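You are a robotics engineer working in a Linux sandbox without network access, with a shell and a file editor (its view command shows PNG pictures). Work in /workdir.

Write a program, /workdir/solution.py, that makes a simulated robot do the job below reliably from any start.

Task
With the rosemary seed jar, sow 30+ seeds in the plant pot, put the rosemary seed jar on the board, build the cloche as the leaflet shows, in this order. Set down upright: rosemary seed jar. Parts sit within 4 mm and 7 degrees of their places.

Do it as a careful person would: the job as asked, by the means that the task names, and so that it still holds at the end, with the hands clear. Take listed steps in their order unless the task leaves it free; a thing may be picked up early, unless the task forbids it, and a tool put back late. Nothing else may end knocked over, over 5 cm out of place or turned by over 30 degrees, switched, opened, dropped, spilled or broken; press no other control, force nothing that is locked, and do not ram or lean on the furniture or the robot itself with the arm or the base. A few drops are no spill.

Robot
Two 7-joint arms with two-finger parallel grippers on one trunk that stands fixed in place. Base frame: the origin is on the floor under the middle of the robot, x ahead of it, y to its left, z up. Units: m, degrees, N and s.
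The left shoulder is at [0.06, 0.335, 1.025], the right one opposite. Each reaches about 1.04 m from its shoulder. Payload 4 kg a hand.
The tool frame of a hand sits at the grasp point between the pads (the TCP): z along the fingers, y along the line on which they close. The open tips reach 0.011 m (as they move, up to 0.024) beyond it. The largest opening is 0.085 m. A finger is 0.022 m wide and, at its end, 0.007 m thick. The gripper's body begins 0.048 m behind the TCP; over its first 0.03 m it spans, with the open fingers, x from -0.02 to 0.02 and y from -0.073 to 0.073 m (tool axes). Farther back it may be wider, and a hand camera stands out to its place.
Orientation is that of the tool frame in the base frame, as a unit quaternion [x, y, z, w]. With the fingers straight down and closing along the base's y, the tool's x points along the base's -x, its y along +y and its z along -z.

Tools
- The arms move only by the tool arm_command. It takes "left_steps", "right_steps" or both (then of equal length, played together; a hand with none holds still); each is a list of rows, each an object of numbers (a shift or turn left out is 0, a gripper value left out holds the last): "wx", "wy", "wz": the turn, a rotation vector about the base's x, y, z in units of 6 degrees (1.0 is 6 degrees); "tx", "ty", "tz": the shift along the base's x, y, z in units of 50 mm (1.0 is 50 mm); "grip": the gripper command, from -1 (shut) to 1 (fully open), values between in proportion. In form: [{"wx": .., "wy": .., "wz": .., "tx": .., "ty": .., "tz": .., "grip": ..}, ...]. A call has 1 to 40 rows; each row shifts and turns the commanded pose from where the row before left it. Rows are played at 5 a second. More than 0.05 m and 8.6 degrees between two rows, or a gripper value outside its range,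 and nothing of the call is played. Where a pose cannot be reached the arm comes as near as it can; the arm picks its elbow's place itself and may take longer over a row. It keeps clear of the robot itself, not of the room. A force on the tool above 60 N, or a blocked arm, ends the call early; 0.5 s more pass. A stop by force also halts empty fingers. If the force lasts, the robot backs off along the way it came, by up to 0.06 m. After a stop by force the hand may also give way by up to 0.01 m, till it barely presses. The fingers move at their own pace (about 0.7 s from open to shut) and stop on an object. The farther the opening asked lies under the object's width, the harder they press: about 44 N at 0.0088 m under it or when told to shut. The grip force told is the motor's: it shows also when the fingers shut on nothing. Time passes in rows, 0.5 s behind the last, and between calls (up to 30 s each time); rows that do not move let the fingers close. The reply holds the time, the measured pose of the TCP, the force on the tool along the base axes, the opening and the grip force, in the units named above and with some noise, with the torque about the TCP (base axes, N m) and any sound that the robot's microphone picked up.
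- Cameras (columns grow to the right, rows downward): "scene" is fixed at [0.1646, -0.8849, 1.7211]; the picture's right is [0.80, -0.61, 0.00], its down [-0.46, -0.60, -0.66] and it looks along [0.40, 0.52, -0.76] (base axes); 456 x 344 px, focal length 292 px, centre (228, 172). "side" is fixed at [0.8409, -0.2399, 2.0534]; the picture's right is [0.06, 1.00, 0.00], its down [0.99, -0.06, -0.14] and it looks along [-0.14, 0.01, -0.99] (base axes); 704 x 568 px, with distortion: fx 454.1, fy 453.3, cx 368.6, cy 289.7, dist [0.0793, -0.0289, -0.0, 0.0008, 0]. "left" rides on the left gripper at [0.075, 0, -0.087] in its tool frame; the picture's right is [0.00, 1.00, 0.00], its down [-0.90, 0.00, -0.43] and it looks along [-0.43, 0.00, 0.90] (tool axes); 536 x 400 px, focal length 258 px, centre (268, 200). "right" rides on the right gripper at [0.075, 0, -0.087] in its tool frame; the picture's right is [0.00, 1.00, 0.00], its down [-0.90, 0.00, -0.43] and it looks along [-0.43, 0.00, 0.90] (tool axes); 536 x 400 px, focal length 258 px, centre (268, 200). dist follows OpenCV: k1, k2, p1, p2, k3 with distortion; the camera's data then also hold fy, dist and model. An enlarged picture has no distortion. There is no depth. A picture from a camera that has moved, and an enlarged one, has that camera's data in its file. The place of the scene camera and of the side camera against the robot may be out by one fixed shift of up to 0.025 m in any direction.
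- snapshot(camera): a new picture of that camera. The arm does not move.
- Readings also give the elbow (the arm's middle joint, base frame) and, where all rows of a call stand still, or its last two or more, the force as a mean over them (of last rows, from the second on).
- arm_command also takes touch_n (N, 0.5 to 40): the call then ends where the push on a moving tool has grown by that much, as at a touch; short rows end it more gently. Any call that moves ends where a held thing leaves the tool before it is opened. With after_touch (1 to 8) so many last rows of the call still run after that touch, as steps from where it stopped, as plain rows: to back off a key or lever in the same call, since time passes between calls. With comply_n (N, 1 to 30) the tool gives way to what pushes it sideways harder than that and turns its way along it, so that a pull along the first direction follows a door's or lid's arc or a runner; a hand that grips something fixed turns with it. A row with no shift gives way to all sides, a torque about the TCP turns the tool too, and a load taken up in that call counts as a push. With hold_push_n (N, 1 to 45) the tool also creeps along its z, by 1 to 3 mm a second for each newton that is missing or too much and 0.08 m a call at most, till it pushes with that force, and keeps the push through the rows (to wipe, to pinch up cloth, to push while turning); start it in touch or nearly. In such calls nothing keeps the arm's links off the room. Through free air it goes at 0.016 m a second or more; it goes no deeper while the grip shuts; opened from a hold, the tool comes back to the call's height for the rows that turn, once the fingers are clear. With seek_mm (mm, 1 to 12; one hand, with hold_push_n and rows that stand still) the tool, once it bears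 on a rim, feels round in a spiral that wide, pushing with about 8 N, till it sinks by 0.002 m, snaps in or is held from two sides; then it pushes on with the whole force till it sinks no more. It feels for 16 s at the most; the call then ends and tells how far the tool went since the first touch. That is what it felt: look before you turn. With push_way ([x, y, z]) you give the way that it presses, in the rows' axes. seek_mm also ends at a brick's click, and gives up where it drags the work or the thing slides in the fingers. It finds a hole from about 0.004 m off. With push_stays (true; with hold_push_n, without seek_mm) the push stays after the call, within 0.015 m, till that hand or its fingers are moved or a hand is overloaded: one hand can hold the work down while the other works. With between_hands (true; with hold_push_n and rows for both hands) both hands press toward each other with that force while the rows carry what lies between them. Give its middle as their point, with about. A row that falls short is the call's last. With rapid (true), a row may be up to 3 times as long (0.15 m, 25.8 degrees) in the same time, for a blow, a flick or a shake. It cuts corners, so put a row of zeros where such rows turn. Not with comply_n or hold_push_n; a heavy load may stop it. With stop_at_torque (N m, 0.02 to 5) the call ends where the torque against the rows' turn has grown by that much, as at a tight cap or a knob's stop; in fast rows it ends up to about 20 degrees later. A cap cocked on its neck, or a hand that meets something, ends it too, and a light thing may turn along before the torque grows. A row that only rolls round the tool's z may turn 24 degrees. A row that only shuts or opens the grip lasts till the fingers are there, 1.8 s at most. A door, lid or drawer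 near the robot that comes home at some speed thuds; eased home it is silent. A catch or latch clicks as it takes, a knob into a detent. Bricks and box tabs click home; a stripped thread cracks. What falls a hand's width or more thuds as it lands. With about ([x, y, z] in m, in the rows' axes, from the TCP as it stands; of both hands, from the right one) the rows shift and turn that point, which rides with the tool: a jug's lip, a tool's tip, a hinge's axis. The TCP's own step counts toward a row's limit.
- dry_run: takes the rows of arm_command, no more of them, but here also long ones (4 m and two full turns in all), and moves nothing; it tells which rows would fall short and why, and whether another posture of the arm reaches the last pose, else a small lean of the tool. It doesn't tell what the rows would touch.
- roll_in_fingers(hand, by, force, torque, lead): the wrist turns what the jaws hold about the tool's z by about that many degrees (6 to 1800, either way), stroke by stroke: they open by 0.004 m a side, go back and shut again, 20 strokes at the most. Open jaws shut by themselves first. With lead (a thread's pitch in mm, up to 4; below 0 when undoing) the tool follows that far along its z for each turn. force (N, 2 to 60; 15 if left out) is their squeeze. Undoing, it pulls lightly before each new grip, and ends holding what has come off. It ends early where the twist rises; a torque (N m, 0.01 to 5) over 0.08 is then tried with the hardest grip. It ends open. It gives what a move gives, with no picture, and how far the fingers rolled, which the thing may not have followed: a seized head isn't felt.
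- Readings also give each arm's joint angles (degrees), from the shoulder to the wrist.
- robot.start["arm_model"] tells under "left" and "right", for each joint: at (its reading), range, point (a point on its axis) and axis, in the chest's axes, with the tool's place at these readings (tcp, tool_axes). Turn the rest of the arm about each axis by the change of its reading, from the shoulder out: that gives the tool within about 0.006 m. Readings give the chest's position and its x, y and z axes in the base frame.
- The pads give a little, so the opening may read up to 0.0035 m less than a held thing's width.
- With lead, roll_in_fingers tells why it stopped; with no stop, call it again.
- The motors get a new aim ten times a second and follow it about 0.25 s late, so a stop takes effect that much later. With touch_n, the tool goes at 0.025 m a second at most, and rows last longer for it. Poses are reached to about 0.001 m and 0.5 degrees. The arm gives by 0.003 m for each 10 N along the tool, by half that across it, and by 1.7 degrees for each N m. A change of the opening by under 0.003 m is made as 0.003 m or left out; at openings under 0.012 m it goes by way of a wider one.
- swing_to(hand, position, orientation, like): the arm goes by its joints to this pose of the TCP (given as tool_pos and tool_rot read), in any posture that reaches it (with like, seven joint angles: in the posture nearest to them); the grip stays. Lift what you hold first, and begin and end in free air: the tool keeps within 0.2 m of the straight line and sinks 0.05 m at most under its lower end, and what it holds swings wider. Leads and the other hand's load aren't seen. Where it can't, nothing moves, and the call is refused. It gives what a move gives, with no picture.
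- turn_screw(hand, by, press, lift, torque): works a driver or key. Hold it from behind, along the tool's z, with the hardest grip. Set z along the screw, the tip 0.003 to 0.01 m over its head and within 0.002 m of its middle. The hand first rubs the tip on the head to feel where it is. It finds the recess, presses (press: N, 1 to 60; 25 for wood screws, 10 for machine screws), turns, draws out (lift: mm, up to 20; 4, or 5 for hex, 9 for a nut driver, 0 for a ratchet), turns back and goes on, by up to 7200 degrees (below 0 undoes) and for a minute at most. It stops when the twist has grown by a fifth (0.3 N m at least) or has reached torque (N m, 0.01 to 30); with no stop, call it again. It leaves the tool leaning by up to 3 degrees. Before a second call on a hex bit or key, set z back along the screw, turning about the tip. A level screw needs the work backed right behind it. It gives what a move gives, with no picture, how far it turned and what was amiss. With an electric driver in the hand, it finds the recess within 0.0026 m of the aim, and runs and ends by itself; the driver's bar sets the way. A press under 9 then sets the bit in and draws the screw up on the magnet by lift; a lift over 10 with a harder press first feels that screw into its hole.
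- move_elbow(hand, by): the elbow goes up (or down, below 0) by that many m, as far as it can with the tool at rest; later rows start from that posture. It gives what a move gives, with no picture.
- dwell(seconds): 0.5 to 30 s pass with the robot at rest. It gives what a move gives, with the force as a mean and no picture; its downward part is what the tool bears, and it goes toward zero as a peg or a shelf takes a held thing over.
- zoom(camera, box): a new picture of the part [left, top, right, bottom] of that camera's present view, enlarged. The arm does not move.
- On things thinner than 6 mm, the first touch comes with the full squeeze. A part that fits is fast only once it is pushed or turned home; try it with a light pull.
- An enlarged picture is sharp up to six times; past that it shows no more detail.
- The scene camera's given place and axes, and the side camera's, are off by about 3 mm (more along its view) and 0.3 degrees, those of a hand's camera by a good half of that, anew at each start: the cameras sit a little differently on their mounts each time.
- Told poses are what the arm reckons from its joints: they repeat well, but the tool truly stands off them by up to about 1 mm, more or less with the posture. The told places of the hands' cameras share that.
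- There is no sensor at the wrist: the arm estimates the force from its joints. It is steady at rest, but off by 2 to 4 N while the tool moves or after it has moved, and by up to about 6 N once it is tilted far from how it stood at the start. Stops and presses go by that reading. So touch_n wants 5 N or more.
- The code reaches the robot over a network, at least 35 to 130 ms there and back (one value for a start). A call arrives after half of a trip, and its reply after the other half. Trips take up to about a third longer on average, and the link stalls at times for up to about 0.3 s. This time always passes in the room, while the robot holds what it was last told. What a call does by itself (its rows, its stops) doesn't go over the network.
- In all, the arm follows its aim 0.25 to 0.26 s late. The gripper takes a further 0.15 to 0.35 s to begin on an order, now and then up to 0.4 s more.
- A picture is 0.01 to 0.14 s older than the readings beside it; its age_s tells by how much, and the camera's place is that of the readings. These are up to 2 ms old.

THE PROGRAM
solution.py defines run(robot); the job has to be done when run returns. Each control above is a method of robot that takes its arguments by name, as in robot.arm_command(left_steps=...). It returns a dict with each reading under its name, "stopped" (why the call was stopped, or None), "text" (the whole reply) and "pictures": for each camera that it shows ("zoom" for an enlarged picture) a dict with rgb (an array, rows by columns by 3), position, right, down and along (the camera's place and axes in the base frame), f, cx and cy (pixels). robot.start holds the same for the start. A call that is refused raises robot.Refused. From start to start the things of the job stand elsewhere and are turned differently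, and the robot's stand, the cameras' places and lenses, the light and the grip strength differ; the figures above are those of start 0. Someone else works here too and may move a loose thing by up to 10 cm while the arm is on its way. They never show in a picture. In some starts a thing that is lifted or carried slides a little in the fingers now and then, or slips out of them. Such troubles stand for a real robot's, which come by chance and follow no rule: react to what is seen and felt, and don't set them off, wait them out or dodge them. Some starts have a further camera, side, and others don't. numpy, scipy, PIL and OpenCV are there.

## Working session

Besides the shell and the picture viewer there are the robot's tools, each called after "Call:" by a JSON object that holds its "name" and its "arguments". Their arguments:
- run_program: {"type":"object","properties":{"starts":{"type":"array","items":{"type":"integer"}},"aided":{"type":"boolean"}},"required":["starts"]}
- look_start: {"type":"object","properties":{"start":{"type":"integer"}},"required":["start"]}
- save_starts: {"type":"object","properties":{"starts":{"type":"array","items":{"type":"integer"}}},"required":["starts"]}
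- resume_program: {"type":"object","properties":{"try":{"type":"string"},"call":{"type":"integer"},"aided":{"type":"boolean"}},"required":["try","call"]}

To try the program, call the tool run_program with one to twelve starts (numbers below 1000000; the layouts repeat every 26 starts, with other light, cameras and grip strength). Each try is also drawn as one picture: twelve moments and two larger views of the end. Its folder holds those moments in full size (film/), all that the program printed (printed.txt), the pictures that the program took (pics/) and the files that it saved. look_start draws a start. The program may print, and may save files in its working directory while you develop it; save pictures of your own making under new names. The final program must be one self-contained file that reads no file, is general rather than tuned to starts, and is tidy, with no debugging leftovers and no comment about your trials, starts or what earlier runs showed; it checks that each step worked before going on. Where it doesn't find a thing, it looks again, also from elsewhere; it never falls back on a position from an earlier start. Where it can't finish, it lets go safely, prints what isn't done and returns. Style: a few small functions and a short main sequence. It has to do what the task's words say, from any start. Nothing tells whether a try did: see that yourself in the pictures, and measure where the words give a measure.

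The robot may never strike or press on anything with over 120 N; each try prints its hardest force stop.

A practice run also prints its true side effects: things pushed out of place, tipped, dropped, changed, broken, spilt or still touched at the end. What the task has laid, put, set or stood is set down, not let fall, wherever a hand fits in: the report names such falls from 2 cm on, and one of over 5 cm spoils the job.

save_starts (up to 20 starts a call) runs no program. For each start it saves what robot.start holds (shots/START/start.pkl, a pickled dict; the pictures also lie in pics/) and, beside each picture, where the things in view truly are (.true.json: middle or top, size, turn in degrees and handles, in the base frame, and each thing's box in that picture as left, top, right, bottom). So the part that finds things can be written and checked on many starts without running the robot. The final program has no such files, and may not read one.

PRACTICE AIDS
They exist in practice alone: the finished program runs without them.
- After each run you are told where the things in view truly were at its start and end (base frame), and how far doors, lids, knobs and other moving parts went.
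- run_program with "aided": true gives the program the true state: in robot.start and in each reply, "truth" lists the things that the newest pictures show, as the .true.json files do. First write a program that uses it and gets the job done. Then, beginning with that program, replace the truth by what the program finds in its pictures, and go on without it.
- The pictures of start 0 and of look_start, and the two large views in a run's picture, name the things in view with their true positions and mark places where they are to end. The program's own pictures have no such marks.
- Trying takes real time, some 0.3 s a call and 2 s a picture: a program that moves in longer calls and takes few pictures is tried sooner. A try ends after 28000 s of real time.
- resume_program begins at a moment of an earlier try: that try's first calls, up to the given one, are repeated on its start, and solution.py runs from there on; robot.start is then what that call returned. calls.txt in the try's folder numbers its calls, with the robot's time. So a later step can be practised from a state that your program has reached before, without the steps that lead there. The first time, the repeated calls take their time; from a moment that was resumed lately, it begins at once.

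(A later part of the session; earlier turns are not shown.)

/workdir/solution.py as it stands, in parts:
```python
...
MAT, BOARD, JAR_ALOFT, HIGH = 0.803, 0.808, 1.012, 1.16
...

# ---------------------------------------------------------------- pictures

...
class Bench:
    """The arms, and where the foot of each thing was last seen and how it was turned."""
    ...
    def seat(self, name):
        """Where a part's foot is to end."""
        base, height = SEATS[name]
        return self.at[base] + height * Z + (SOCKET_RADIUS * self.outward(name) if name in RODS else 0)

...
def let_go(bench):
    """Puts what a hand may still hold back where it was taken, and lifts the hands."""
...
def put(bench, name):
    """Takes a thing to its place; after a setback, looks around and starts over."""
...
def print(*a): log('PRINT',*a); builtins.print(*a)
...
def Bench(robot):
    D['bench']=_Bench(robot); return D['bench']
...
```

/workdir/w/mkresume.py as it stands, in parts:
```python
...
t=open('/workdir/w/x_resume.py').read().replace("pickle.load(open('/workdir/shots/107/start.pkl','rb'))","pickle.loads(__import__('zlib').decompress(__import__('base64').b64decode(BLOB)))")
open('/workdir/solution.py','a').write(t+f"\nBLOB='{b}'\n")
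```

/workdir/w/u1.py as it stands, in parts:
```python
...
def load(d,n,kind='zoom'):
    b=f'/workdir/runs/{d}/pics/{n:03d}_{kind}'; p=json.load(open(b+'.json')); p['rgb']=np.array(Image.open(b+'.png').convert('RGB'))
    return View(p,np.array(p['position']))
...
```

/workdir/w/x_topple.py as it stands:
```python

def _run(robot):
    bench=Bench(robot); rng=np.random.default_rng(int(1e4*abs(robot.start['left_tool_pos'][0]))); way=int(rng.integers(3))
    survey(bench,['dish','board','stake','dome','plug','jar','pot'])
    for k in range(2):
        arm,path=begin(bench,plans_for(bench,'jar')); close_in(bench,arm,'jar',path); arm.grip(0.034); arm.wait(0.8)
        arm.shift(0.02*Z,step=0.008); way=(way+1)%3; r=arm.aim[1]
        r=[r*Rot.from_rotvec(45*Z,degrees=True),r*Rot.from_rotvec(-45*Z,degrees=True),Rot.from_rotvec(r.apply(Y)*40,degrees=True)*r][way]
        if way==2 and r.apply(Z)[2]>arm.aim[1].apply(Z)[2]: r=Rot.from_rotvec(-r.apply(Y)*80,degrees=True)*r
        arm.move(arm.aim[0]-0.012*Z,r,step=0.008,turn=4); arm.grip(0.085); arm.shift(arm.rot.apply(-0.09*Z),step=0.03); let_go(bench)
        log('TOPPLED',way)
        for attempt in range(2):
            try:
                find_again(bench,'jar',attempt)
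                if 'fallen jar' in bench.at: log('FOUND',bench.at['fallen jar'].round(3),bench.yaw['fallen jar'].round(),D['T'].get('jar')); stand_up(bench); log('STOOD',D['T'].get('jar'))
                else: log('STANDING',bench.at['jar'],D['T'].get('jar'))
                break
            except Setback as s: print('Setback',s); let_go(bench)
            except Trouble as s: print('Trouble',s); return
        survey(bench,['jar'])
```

Call:
{"name": "run_program", "arguments": {"starts": [212], "aided": true}}

```text
start 212: the program ran to its end; ended at 521 s after 260 calls; force stops 0; side effects: none; picture: runs/064_start212/film.png
truly, at the start (base frame, m): rosemary seed jar middle [0.681, 0.268, 0.843], turned -84.0 degrees; plant pot middle [0.86, -0.174, 0.846], turned -76.0 degrees; board top [0.617, -0.075, 0.808], turned -90.0 degrees; cloche dish middle [0.617, -0.075, 0.826], turned -90.0 degrees; plant stake middle [0.571, 0.157, 0.869], turned -90.0 degrees; stem thermometer middle [0.664, 0.163, 0.869], turned -90.0 degrees; clear dome middle [0.618, -0.27, 0.901], turned -90.0 degrees; vent plug middle [0.666, 0.075, 0.82], turned -90.0 degrees; cloche board middle [0.617, -0.075, 0.804], turned -90.0 degrees; stake holder middle [0.616, 0.16, 0.823], turned -90.0 degrees
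truly, at the end (base frame, m): rosemary seed jar middle [0.557, 0.063, 0.851], turned -84.0 degrees; plant pot middle [0.618, -0.075, 0.878], turned -51.0 degrees; board top [0.617, -0.075, 0.808], turned -90.0 degrees; cloche dish middle [0.618, -0.075, 0.826], turned -90.0 degrees; plant stake middle [0.617, -0.017, 0.872], turned -90.0 degrees; stem thermometer middle [0.617, -0.136, 0.872], turned -100.0 degrees; clear dome middle [0.619, -0.075, 0.908], turned -51.0 degrees; vent plug middle [0.619, -0.075, 1.001], turned -74.0 degrees; cloche board middle [0.617, -0.075, 0.804], turned -90.0 degrees; stake holder middle [0.616, 0.16, 0.823], turned -90.0 degrees
truly, parts that move: seed drawer slides from 0 (shut) to 300 (open) mm: 0 at the start, 0 to 0 on the way, 0 at the end; kitchen scale tare button slides from 0 (shut) to 2 (open) mm: -0 at the start, -0 to -0 on the way, -0 at the end; mister nozzle turns from 0 (shut) to 90 (open) degrees: 90 at the start, 90 to 90 on the way, 90 at the end; mister trigger turns from 0 (shut) to 20 (open) degrees: -0 at the start, -0 to -0 on the way, -0 at the end; label drawer slides from 0 (shut) to 300 (open) mm: 0 at the start, 0 to 0 on the way, 0 at the end
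Done: the seeds are sown, the jar is on the board and the cloche is built.
```

Call:
{"name": "save_starts", "arguments": {"starts": [212]}}

```text
shots/212: start.pkl, pics/000_scene.true.json, pics/000_right.true.json, pics/000_left.true.json, pics/000_side.true.json
```

```bash
cd /workdir; cat > w/mkresume2.py <<'EOF'
import pickle,base64,zlib
s=pickle.load(open('/workdir/shots/212/start.pkl','rb')); s.pop('truth',None); s['pictures']={k:s['pictures'][k] for k in('left','right')}
b=base64.b64encode(zlib.compress(pickle.dumps(s))).decode()
open('/workdir/solution.py','a').write('''

def _run(robot):
    robot.start=pickle.loads(__import__('zlib').decompress(__import__('base64').b64decode(BLOB)))
    bench=Bench(robot); now=robot.dwell(seconds=0.5)
    for a in bench.arms: a.reply=now; a.aim=a.pos,a.rot
    A=np.array; bench.sown=True
    bench.at=dict(dish=A([.617,-.075,BOARD]),board=A([.617,-.075,BOARD]),holder=A([.616,.16,BOARD]),jar=A([.557,.062,BOARD]),plug=A([.666,.075,BOARD]))
    bench.yaw=dict(dish=-90,board=-90,holder=-90,jar=0,pot=0)
    for n in('pot','stake','thermometer','dome'): bench.at[n]=bench.seat(n)
    put(bench,'plug'); print('Done'); let_go(bench)
'''+f"BLOB='{b}'\n")
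EOF
ls shots/212
```

```text
pics
start.pkl
```

```bash
cd /workdir; ls; cat build.sh; wc -l src/*; cat w/mkresume2.py; ls -d */ | head; ls w | head -100
```

```text
build.sh
lib0.py
meas.py
mont.py
pics
runs
shots
show.sh
solution.py
src
start0
t.py
tools_list.py
w
cd /workdir; cat src/a_base.py src/b_arm.py src/c_eyes.py src/d_paths.py src/e_steps.py > w/clean.py
if [ "$1" = clean ]; then cp w/clean.py solution.py; else cat w/clean.py src/y_dev.py > solution.py; fi
python -c "import ast;ast.parse(open('solution.py').read())"; wc -l w/clean.py
   75 src/a_base.py
  202 src/b_arm.py
  304 src/c_eyes.py
  169 src/d_paths.py
  512 src/e_steps.py
  106 src/y_dev.py
 1368 total
import pickle,base64,zlib
s=pickle.load(open('/workdir/shots/212/start.pkl','rb')); s.pop('truth',None); s['pictures']={k:s['pictures'][k] for k in('left','right')}
b=base64.b64encode(zlib.compress(pickle.dumps(s))).decode()
open('/workdir/solution.py','a').write('''

def _run(robot):
    robot.start=pickle.loads(__import__('zlib').decompress(__import__('base64').b64decode(BLOB)))
    bench=Bench(robot); now=robot.dwell(seconds=0.5)
    for a in bench.arms: a.reply=now; a.aim=a.pos,a.rot
    A=np.array; bench.sown=True
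    bench.at=dict(dish=A([.617,-.075,BOARD]),board=A([.617,-.075,BOARD]),holder=A([.616,.16,BOARD]),jar=A([.557,.062,BOARD]),plug=A([.666,.075,BOARD]))
    bench.yaw=dict(dish=-90,board=-90,holder=-90,jar=0,pot=0)
    for n in('pot','stake','thermometer','dome'): bench.at[n]=bench.seat(n)
    put(bench,'plug'); print('Done'); let_go(bench)
'''+f"BLOB='{b}'\n")
pics/
runs/
shots/
src/
start0/
w/
a.png
a.txt
b.png
b.txt
brk.py
clean.py
core.py
cp.py
data.py
e1.py
e2.py
e3.py
e4.py
e5.py
ed.py
eye.py
m.png
m2.png
mk7.sh
mkresume.py
mkresume2.py
o.png
o1.txt
o2.txt
off.py
p.py
p1.txt
p2.txt
plan.py
plantest.py
pm.py
seeds.py
show.py
solution_046.py
solution_058.py
solution_059.py
solution_062.py
src_019
src_021
src_023
src_026
src_034
src_045
src_056
src_058
src_059
src_062
stats.py
sum.sh
t1.py
t10.py
t11.py
t12.py
t13.py
t14.py
t15.py
t16.py
t17.py
t18.py
t19.py
t2.py
t20.py
t21.py
t22.py
t23.py
t24.py
t25.py
t26.py
t27.py
t28.py
t29.py
t3.py
t30.py
t31.py
t32.py
t33.py
t34.py
t35.py
t36.py
t37.py
t38.py
t39.py
t4.py
t40.py
t41.py
t42.py
t43.py
t5.py
t6.py
t7.py
t8.py
t9.py
u1.py
u2.py
u3.py
u4.py
u5.py
u6.py
u7.py
u8.py
```

```bash
cd /workdir; bash build.sh clean; cat solution.py | sed -n 1,420p
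```

```text
1262 w/clean.py
"""Sow rosemary from its jar, put the jar on the board and build the cloche."""
import itertools
from collections import namedtuple
from contextlib import suppress

import cv2
import numpy as np
from scipy.ndimage import gaussian_filter, map_coordinates
from scipy.spatial.transform import Rotation as Rot

X, Y, Z = np.eye(3)
MAT, BOARD, JAR_ALOFT, HIGH = 0.803, 0.808, 1.012, 1.16
SOCKET_RADIUS, SOCKET_TOP, DISH_FLOOR, POT_SEAT, PLUG_SEAT = 0.0585, 0.031, 0.007, 0.027, 0.174
RODS, ROD_LENGTH, ROD_OFFSET, HOLDER_FLOOR, HOLDER_TOP = ('stake', 'thermometer'), 0.115, 0.0452, 0.004, 0.029
SEEDS_WANTED, SEED_AREA = 30, 0.8e-6
POT_PACE = 0.005  # per row; any faster, and the squeezed pot may lose soil

# Each thing as a stack of upright cylinders: radius and top above its foot.
SHAPES = {
    'dish': [(0.084, 0.022), (0.044, 0.037)],
    'pot': [(0.051, 0.085)],
    'jar': [(0.020, 0.086)],
    'dome': [(0.076, 0.125), (0.062, 0.148), (0.042, 0.160), (0.020, 0.186)],
    'plug': [(0.019, 0.025)],
    'stake': [(0.012, 0.115)],
    'thermometer': [(0.010, 0.115)],
}

# How each thing is held: the point of its axis `height` above its foot lies on the pads, `reach` beyond the TCP.
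# The fingers come at `opening`, are told to go to `squeeze` and have lost the thing under `empty`.
Grip = namedtuple('Grip', 'height reach leans roll opening squeeze empty standoff')
GRIPS = {
    'jar': Grip(0.040, 0.0, (70,), 180, 0.085, 0.034, 0.036, 0.09),
    'fallen jar': Grip(0.020, 0.006, (20, 5), 0, 0.065, 0.034, 0.036, 0.07),
    'pot': Grip(0.044, 0.004, (70,), 180, 0.085, 0.0765, 0.07, 0.11),
    'stake': Grip(0.114, 0.0115, (20, 35), 0, 0.035, 0.0, 0.0015, 0.07),
    'thermometer': Grip(0.114, 0.0115, (20, 35, 50), 0, 0.035, 0.0, 0.008, 0.07),
    'dome': Grip(0.176, 0.011, (20, 32, 45), 0, 0.070, 0.028, 0.033, 0.07),
    'plug': Grip(0.023, 0.015, (15, 28, 40), 0, 0.050, 0.028, 0.033, 0.08),
}
FINGERTIP = (0.007, 0, 0.023)
JAR_WAIST = 0.048  # how far from its foot a fallen jar is taken

# What each thing goes into or onto, and how high above that one's foot its own foot ends.
SEATS = {'jar': ('board', 0.0), 'pot': ('dish', POT_SEAT), 'stake': ('dish', DISH_FLOOR),
         'thermometer': ('dish', DISH_FLOOR), 'dome': ('dish', DISH_FLOOR), 'plug': ('dome', PLUG_SEAT)}


class Setback(Exception):
    """Something slipped, was shifted or was in the way; the step may be tried again."""


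class Trouble(Exception):
    """A step cannot be done."""


def heading(yaw):
    return np.array([np.cos(np.radians(yaw)), np.sin(np.radians(yaw)), 0.0])


def bearing(way):
    return np.degrees(np.arctan2(way[..., 1], way[..., 0]))


def at_height(p, z):
    return np.array([p[0], p[1], z])


def apart(a, b):
    return float(np.hypot(a[0] - b[0], a[1] - b[1]))


def attitude(yaw, lean, roll=0.0):
    """Fingers `lean` degrees ahead of straight down; roll 0 has the camera below, 180 on top."""
    return Rot.from_euler('ZYZ', [yaw, 180 - lean, roll], degrees=True)


# ---------------------------------------------------------------- the arms

# A held thing, with its foot and its axis in the tool frame.
Load = namedtuple('Load', 'name foot axis')


def hand_balls(opening):
    """The hand as balls in its tool frame: x, y, z and radius."""
    pad, tip, knuckle = opening / 2 + 0.004, 0.024 - 1.8 * opening ** 2, 0.047 + 0.13 * opening
    finger = [(0.007, pad, tip - 0.005, 0.006), (-0.007, pad, tip - 0.005, 0.006), (0, pad, tip - 0.022, 0.011),
              (0, pad + 0.001, tip - 0.04, 0.016), (0, 0.030 + 0.33 * opening, -0.050, 0.020),
              (0, knuckle, -0.080, 0.020), (0.060, 0.022, -0.156, 0.028)]
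    body = [(0.082, 0, -0.100, 0.024), (-0.038, 0, -0.104, 0.025), (0, 0, -0.072, 0.025), (0, 0, -0.115, 0.040)]
    wrist = [(0, 0, z, 0.046) for z in np.arange(-0.15, -0.32, -0.04)]
    return np.vstack([finger, np.array(finger) * [1, -1, 1, 1], body, wrist])


class Arm:
    """One arm: its readings, its moves, what it holds and a model of its joints."""

    def __init__(self, robot, hand):
        self.robot, self.hand, self.reply = robot, hand, robot.start
        self.side = 1 if hand == 'left' else -1
        model = robot.start['arm_model'][hand]
        axes, chest = np.array(robot.start['chest axes']), np.array(robot.start['chest position'])
        self.zero, self.limits = np.radians(model['at']), np.radians(model['range'])
        self.points = np.vstack([model['point'], model['tcp']]) @ axes + chest
        self.axes = np.array(model['axis']) @ axes
        self.axes /= np.linalg.norm(self.axes, axis=1, keepdims=True)
        self.tool = Rot.from_matrix((np.array(model['tool_axes']) @ axes).T).as_matrix()
        self.aim = self.pos, self.rot
        self.camera, self.load, self.taken_as = Camera(self), None, None

    def read(self, name):
        return np.array(self.reply[f'{self.hand}_{name}'])

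    @property
    def pos(self):
        return self.read('tool_pos')

    @property
    def rot(self):
        return Rot.from_quat(self.read('tool_rot'))

    @property
    def joints(self):
        return np.radians(self.read('joint angles'))

    @property
    def foot(self):
        """Where the foot of the held thing is."""
        return self.pos + self.rot.apply(self.load.foot)

    def hold(self, name, foot, axis):
        self.load = Load(name, *self.rot.inv().apply([foot - self.pos, axis]))

    def chain(self, q):
        """Joint points with the TCP, joint axes and tool rotation, for many postures at once."""
        turn, shift = np.tile(np.eye(3), (len(q), 1, 1)), np.zeros((len(q), 3))
        points, axes = [], []
        for i in range(7):
            points.append(turn @ self.points[i] + shift)
            axes.append(turn @ self.axes[i])
            turn = turn @ Rot.from_rotvec(np.outer(q[:, i] - self.zero[i], self.axes[i])).as_matrix()
            shift = points[-1] - turn @ self.points[i]
        points.append(turn @ self.points[7] + shift)
        return np.stack(points, 1), np.stack(axes, 1), turn @ self.tool

    def solve(self, q, pos, rot, rounds):
        """Least joint motion from q toward the poses; gives the postures and how far they miss."""
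        for _ in range(rounds):
            points, axes, tool = self.chain(q)
            twist = Rot.from_matrix(rot.as_matrix() @ tool.transpose(0, 2, 1)).as_rotvec()
            miss = np.hstack([pos - points[:, 7], twist])
            jac = np.concatenate([np.cross(axes, points[:, 7:] - points[:, :7]), axes], 2)
            step = (jac @ np.linalg.solve(jac.transpose(0, 2, 1) @ jac + 2e-4 * np.eye(6), miss[..., None]))[..., 0]
            step /= np.maximum(1, np.abs(step).max(1, keepdims=True) / 0.4)
            q = np.clip(q + step, *self.limits.T)
        return q, np.linalg.norm(miss * [1, 1, 1, 0.2, 0.2, 0.2], axis=1)

    def balls(self, q, hand):
        """Centres and radii of balls that cover the hand and the arm."""
        points, _, tool = self.chain(q)
        forearm = points[:, 3:4] + np.linspace(0, 1, 7)[:, None] * (points[:, 5:6] - points[:, 3:4])
        centres = np.hstack([points[:, 7:] + hand[:, :3] @ tool.transpose(0, 2, 1), forearm])
        return centres, np.r_[hand[:, 3], [0.06] * 7]

    def send(self, rows, **options):
        """Plays rows; where the tool is stopped or falls short, the robot aims at where it is, and so does this arm."""
        for first in range(0, len(rows), 40):
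            self.reply = self.robot.arm_command(**{self.hand + '_steps': rows[first:first + 40]}, **options)
            if self.reply['stopped']:
                break
        off = np.linalg.norm(self.pos - self.aim[0]) > 0.005 or (self.rot * self.aim[1].inv()).magnitude() > 0.035
        if off or self.reply['stopped']:
            self.aim = self.pos, self.rot
        return self.reply['stopped']

    def move(self, pos, rot=None, step=0.03, turn=6.0, **options):
        """A straight line to a pose, eased in and out; gives the reason if the call was stopped."""
        rot = self.aim[1] if rot is None else rot
        step = min(step, POT_PACE) if self.load and self.load.name == 'pot' else step
        shift, twist = pos - self.aim[0], (rot * self.aim[1].inv()).as_rotvec(degrees=True)
        time = np.linspace(0, 1, 2 + int(1.5 * max(np.linalg.norm(shift) / step, np.linalg.norm(twist) / turn)))
        rows = np.outer(np.diff(time ** 2 * (3 - 2 * time)), np.r_[shift / 0.05, twist / 6])
        self.aim = pos, rot
        return self.send([dict(zip(('tx', 'ty', 'tz', 'wx', 'wy', 'wz'), row)) for row in rows.tolist()], **options)

    def shift(self, by, **options):
        return self.move(self.aim[0] + by, **options)

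    def grip(self, opening):
        self.send([{'grip': float(np.clip(opening / 0.0425 - 1, -1, 1))}])

    def wait(self, seconds):
        self.reply = self.robot.dwell(seconds=seconds)

    def swing(self, pos, rot, posture):
        try:
            self.reply = self.robot.swing_to(hand=self.hand, position=pos.tolist(), orientation=rot.as_quat().tolist(),
                                             like=np.degrees(posture).tolist())
        except self.robot.Refused as refusal:
            raise Setback(f'the arm cannot swing there ({refusal})')
        self.aim = self.pos, self.rot


# ---------------------------------------------------------------- choosing a way

Leg = namedtuple('Leg', 'paths cylinders opening')


def clearance(centres, radii, cylinders):
    """Each ball's gap to the nearest of the cylinders (x, y, radius, top) or to the table."""
    sideways = np.linalg.norm(centres[..., None, :2] - cylinders[:, :2], axis=-1) - cylinders[:, 2]
    above = centres[..., None, 2] - cylinders[:, 3]
    gaps = np.hypot(np.maximum(sideways, 0), np.maximum(above, 0)).min(-1)
    return np.minimum(gaps, centres[..., 2] - BOARD + 0.02) - radii


def posture_costs(arm, q, miss, leg):
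    """Costs for lack of room, of joint travel, of bend in elbow and wrist, and of reach; 10 is too much."""
    def lack(value, wanted):
        return 10 * np.maximum(0, 1 - value / wanted) ** 3
    spare = np.degrees(np.minimum(q - arm.limits[:, 0], arm.limits[:, 1] - q)).min(1)
    gaps = clearance(*arm.balls(q, hand_balls(leg.opening)), leg.cylinders)
    elbow, wrist = np.degrees([q[:, 3], np.abs(q[:, 5])])
    return np.array([(0.7 * lack(gaps, 0.03) + lack(gaps, 0.006)).sum(1), lack(spare, 30),
                     2 * lack(elbow, 55), 0.6 * lack(wrist, 40), (miss / 0.003) ** 2])


def path_cost(arm, q, paths, leg):
    """Plays equally long paths from the postures q; gives the cost of each and the last postures."""
    points, _, tool = arm.chain(q)
    pos, rot, costs = points[:, 7], Rot.from_matrix(tool), []
    for poses in zip(*paths):
        shift = np.array([p for p, _ in poses]) - pos
        twist = (Rot.concatenate([r for _, r in poses]) * rot.inv()).as_rotvec()
        count = int(1 + max(np.abs(shift).max() / 0.04, np.abs(twist).max() / 0.2))
        for _ in range(count):
            pos, rot = pos + shift / count, Rot.from_rotvec(twist / count) * rot
            q, miss = arm.solve(q, pos, rot, 3)
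            costs.append(posture_costs(arm, q, miss, leg))
    return (np.max(costs, 0) + np.mean(costs, 0)).sum(0), q


def first_postures(arm, pos, rot):
    """Distinct elbow-up postures that reach a pose."""
    toward = bearing(pos - 0.31 * rot.apply(Z) - arm.points[1])
    seeds = np.radians([(swivel - toward, 25, swivel, 90, a, b, c) for swivel in (-35, 0, 35)
                        for a in (-110, 0, 110) for b in (-60, 60) for c in (-140, -30, 60, 150)])
    q, miss = arm.solve(seeds, pos, rot, 30)
    kept = []
    for posture in q[(miss < 0.001) & (arm.chain(q)[0][:, 3, 2] > 1.2)]:
        if all(np.abs(posture - other).max() > 0.5 for other in kept):
            kept.append(posture)
    return kept


def best_way(arm, legs, swing):
    """Cheapest path of the first leg that also leaves a way through the later legs.

    A leg has alternative paths, the cylinders to keep clear of and the fingers' opening.
    Gives the cost, the posture to begin in and the path.
    """
    starts = [(q, path) for path in legs[0].paths for q in (first_postures(arm, *path[0]) if swing else [arm.joints])]
    if not starts:
        return np.inf, None, None
    q, origin = np.array([posture for posture, _ in starts]), np.arange(len(starts))
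    on_the_way = [posture_costs(arm, q + share * (arm.joints - q), np.zeros(len(q)), legs[0])[0]
                  for share in np.arange(0, 1, 0.1)]
    effort = 0.05 * np.abs(q - arm.joints).max(1) + swing * np.max(on_the_way, 0)
    cost, q = path_cost(arm, q, [path for _, path in starts], legs[0])
    cost += effort
    for leg in legs[1:]:
        kept = np.argsort(cost)[:20]
        repeated = np.repeat(kept, len(leg.paths))
        more, q = path_cost(arm, q[repeated], leg.paths * len(kept), leg)
        cost, origin = cost[repeated] + more, origin[repeated]
    best = np.argmin(cost)
    return (cost[best], *starts[origin[best]])


# ---------------------------------------------------------------- what things look like

def ring(radius, height, count=32, arc=180, thick=0.0):
    """Outline points of a level circle as rows of place, tangent and the radius of the wire."""
    a = np.radians(arc) * ((np.arange(count) + 0.5) / count * 2 - 1)
    cos, sin, one = np.cos(a), np.sin(a), np.ones(count)
    return np.c_[radius * cos, radius * sin, height * one, -sin, cos, 0 * one, thick * one]


def line(start, end, count=8, thick=0.0):
    way, share = np.subtract(end, start), (np.arange(count) + 0.5) / count
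    return np.c_[start + np.outer(share, way), np.tile(way / np.linalg.norm(way), (count, 1)), thick * np.ones(count)]


def flanks(low, high, radii, count=8):
    """The two sides of an upright cylinder or cone."""
    return np.vstack([line(low * Z, high * Z, count, side * np.linspace(*radii, count)) for side in (1, -1)])


def frame(half_x, half_y, height, counts):
    corners = [(x * half_x, y * half_y, height) for x, y in ((1, -1), (1, 1), (-1, 1), (-1, -1), (1, -1))]
    return np.vstack([line(a, b, count) for a, b, count in zip(corners, corners[1:], 2 * counts)])


def shifted(parts, by):
    return np.vstack(parts) + np.r_[by, 0, 0, 0, 0]


def laid(outline):
    """The jar's outline on its side, with its foot toward x and its waist over the origin."""
    turn = Rot.from_rotvec(-90 * Y, degrees=True)
    return np.c_[turn.apply(outline[:, :3]) + (JAR_WAIST, 0, 0.02), turn.apply(outline[:, 3:6]), outline[:, 6]]


def mirrored(start, end, count, by):
    return np.vstack([line(start, end, count), line(np.multiply(start, by), np.multiply(end, by), count)])


# Outline points, patches (colour and points), the weight of each, and whether the look's x turns to the camera.
# Each row of `least` is enough to accept it: a share of the outline, a share of the first patch, which glare may wash
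# out, and the second patch's lead over the third.
Look = namedtuple('Look', 'outline patches weights least round')


def look_of(least, outline, patches=(), is_round=True):
    return Look(np.vstack(outline), [(colour, points[:, :3]) for colour, _, points in patches],
                np.array([1] + [weight for _, weight, _ in patches]), np.atleast_2d(least), is_round)


def tinted(colour, weight, inside, outside):
    return [(colour, weight, np.vstack(inside)), (colour, -weight, outside)]


PADS = [mirrored(start, end, count, (1, -1, 1)) for start, end, count in (
    ((0.011, 0.0441, 0.0082), (0.011, 0.0494, 0.0082), 6), ((0.011, 0.0441, -0.0255), (0.011, 0.0494, -0.0255), 6),
    ((0.011, 0.0442, -0.024), (0.011, 0.0442, 0.008), 10), ((0.011, 0.0493, -0.024), (0.011, 0.0493, 0.008), 10),
    ((0.006, 0.0429, 0.0118), (-0.007, 0.0429, 0.0118), 10), ((-0.0108, 0.0429, -0.024), (-0.0108, 0.0429, 0.006), 16))]
ROUND_SOCKET = [ring(0.008, 0, 24), ring(0.0044, 0, 16)]
SLOT = [frame(0.0077, 0.012, 0, (8, 6)), frame(0.0022, 0.0068, 0, (8, 4))]
POT_RIM = [ring(0.0476, 0.0819, 64, thick=0.002)]
DARK_RIM = tinted('dark', 0.7, ring(0.0476, 0.082), ring(0.0508, 0.083))
SOIL = [('soil', 0.5, np.vstack([ring(0.012, 0.075, 8), ring(0.025, 0.075, 16)]))]
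DISH_RIM = np.vstack([ring(0.0837, 0.0219, 48), ring(0.0789, 0.0219, 48)])
LOOKS = {
    'pads': look_of(0.3, PADS, is_round=False),
    'board': look_of(0.3, [frame(0.28, 0.1, 0, (20, 48))], is_round=False),
    'dish': look_of([(0.42, 0.3), (0.54, 0)], [DISH_RIM, ring(0.0837, 0, 12, 70)],
                    tinted('blue', 0.3, ring(0.072, 0.015, 16), ring(0.105, 0.01, 12))),
    'dish under glass': look_of(0.2, [DISH_RIM[np.abs(DISH_RIM[:, 0]) < 0.045]]),
    'sockets': look_of(0.3, [shifted(ROUND_SOCKET, (SOCKET_RADIUS, 0, SOCKET_TOP)),
                             shifted(SLOT, (-SOCKET_RADIUS, 0, SOCKET_TOP))], is_round=False),
    'stake hole': look_of(0.3, [frame(0.0028, 0.0067, 0, (8, 4))], is_round=False),
    'thermometer hole': look_of(0.4, [ring(0.0034, 0, 16)]),
    'stake socket': look_of(0.3, SLOT, is_round=False),
    'thermometer socket': look_of(0.3, ROUND_SOCKET + [flanks(-0.02, 0, (0.008, 0.008), 4)]),
    'pot': look_of([(0.45, 0.6), (0.65, 0.4)], POT_RIM, SOIL + DARK_RIM, is_round=False),
    'jar': look_of([(0.4, 0.5), (0.58, 0)],
                   [ring(0.0152, 0.070, 40, thick=0.0017), ring(0.0152, 0.070, 24, thick=-0.0017),
                    flanks(0.004, 0.056, (0.0201, 0.0201))],
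                   tinted('green', 0.3, ring(0.0152, 0.071, 16), ring(0.024, 0.071, 8))),
    'fallen jar': look_of((0.27, 0.3),
                          [laid(ring(0.0152, 0.070, 12, thick=0.0017)), laid(ring(0.0195, 0.001, 12)),
                           laid(flanks(0.004, 0.056, (0.0201, 0.0201), 14))],
                          [('wire', 0.4, laid(ring(0.0152, 0.070, 8, 90)))]
                          + tinted('tint', 0.6, shifted([frame(0.018, 0.011, 0.02, (1, 3))], 0.02 * X),
                                   shifted([frame(0.05, 0.032, 0.02, (2, 4))], 0.012 * X)), is_round=False),
    'dome': look_of([(0.35, 0.3), (0.5, 0)],
                    [ring(0.0189, 0.186), ring(0.0132, 0.186, 24), flanks(0.16, 0.184, (0.0188, 0.0188), 6),
                     ring(0.0733, 0.0027, 24, thick=0.0017), ring(0.0733, 0.0027, 24, thick=-0.0017)],
                    tinted('green', 0.3, [ring(0.016, 0.186, 12), ring(0.018, 0.176, 6, 50)], ring(0.035, 0.18, 12))),
    'plug': look_of([(0.35, 0.3), (0.56, 0)],
                    [ring(0.0177, 0.025), flanks(0.014, 0.024, (0.0188, 0.0188), 4), ring(0.0188, 0.0128, 12, 60)],
                    tinted('yellow', 0.3, [ring(0.015, 0.025, 12), ring(0.018, 0.019, 6, 50)], ring(0.034, 0.02, 12))),
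    'holder': look_of(0.35, [frame(0.0198, 0.07, 0.029, (24, 12)), shifted([ring(0.0034, 0.029, 10)], ROD_OFFSET * Y),
                             shifted([frame(0.0028, 0.0067, 0.029, (4, 2))], -ROD_OFFSET * Y)], is_round=False),
    'stake': look_of(0.38, [frame(0.0015, 0.009, 0.115, (8, 4))] + [
        mirrored((0.0015, y, 0.085), (0.0015, y, 0.113), 4, (-1, 1, 1)) for y in (0.009, -0.009)], is_round=False),
    'thermometer': look_of([(0.46, 0.5), (0.6, 0)], [ring(0.0058, 0.115, 20), flanks(0.095, 0.114, (0.0068, 0.0068))],
                           tinted('red', 0.3, [ring(0.004, 0.115, 4), ring(0.0068, 0.111, 6, 60)],
                                  ring(0.012, 0.115, 12))),
    'held pot': look_of(0.5, POT_RIM, DARK_RIM, is_round=False),
    'held stake': look_of(0.45, [mirrored((0.0015, 0.006, 0.0005), (0.0015, 0.006, 0.025), 10, (-1, 1, 1)),
                                 line((-0.0012, 0.006, 0), (0.0012, 0.006, 0), 10)],
                          tinted('tan', 0.3, line((0, 0.006, 0.0004), (0, 0.006, 0.004)),
                                 line((0, 0.006, -0.0004), (0, 0.006, -0.004))), is_round=False),
    'held thermometer': look_of(0.3, [mirrored((0, 0.0007, 0.0002), (0, 0.0024, 0.004), 10, (1, -1, 1)),
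                                      flanks(0.005, 0.064, (0.0025, 0.0025), 12), ring(0.0006, 0.0003, 4, 60),
                                      ring(0.0069, 0.0719, 12, 60), flanks(0.074, 0.09, (0.0069, 0.0069), 4)]),
}
LOOKS.update({'held ' + name: LOOKS[name]._replace(least=np.array([[0.28]])) for name in ('jar', 'dome', 'plug')})
LOOKS['holder from near'] = LOOKS['holder']._replace(least=np.array([[0.25]]))
LOOKS['jar from afar'] = LOOKS['jar']._replace(least=np.array([[0.57]]))
LOOKS['fallen jar from afar'] = LOOKS['fallen jar']._replace(least=np.array([[0.42, 0.6, 0.08]]))

# Hue with its tolerance in degrees, and the saturation that counts in full.
COLOURS = {'blue': (200, 35, 0.2), 'green': (150, 55, 0.22), 'yellow': (51, 22, 0.5), 'red': (2, 14, 0.45),
           'tan': (35, 20, 0.5)}


# ---------------------------------------------------------------- pictures

def ramp(value, low, high):
    return np.clip((value - low) / (high - low), 0, 1)


class View:
    """A picture with its camera, and its maps of edges and colours."""

    def __init__(self, picture, eye, turn=Rot.identity()):
        self.rgb, self.eye, self.f = picture['rgb'].astype(np.float32), eye, picture['f']
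        self.axes = turn.apply([picture['right'], picture['down'], picture['along']])
        self.centre = np.array([picture['cx'], picture['cy']]) - 0.5
        self.maps = {}

    def local(self, points):
        return (points - self.eye) @ self.axes.T

    def pixels(self, local):
        return self.centre + self.f * local[..., :2] / np.maximum(local[..., 2:], 0.01)

    def edges(self):
```

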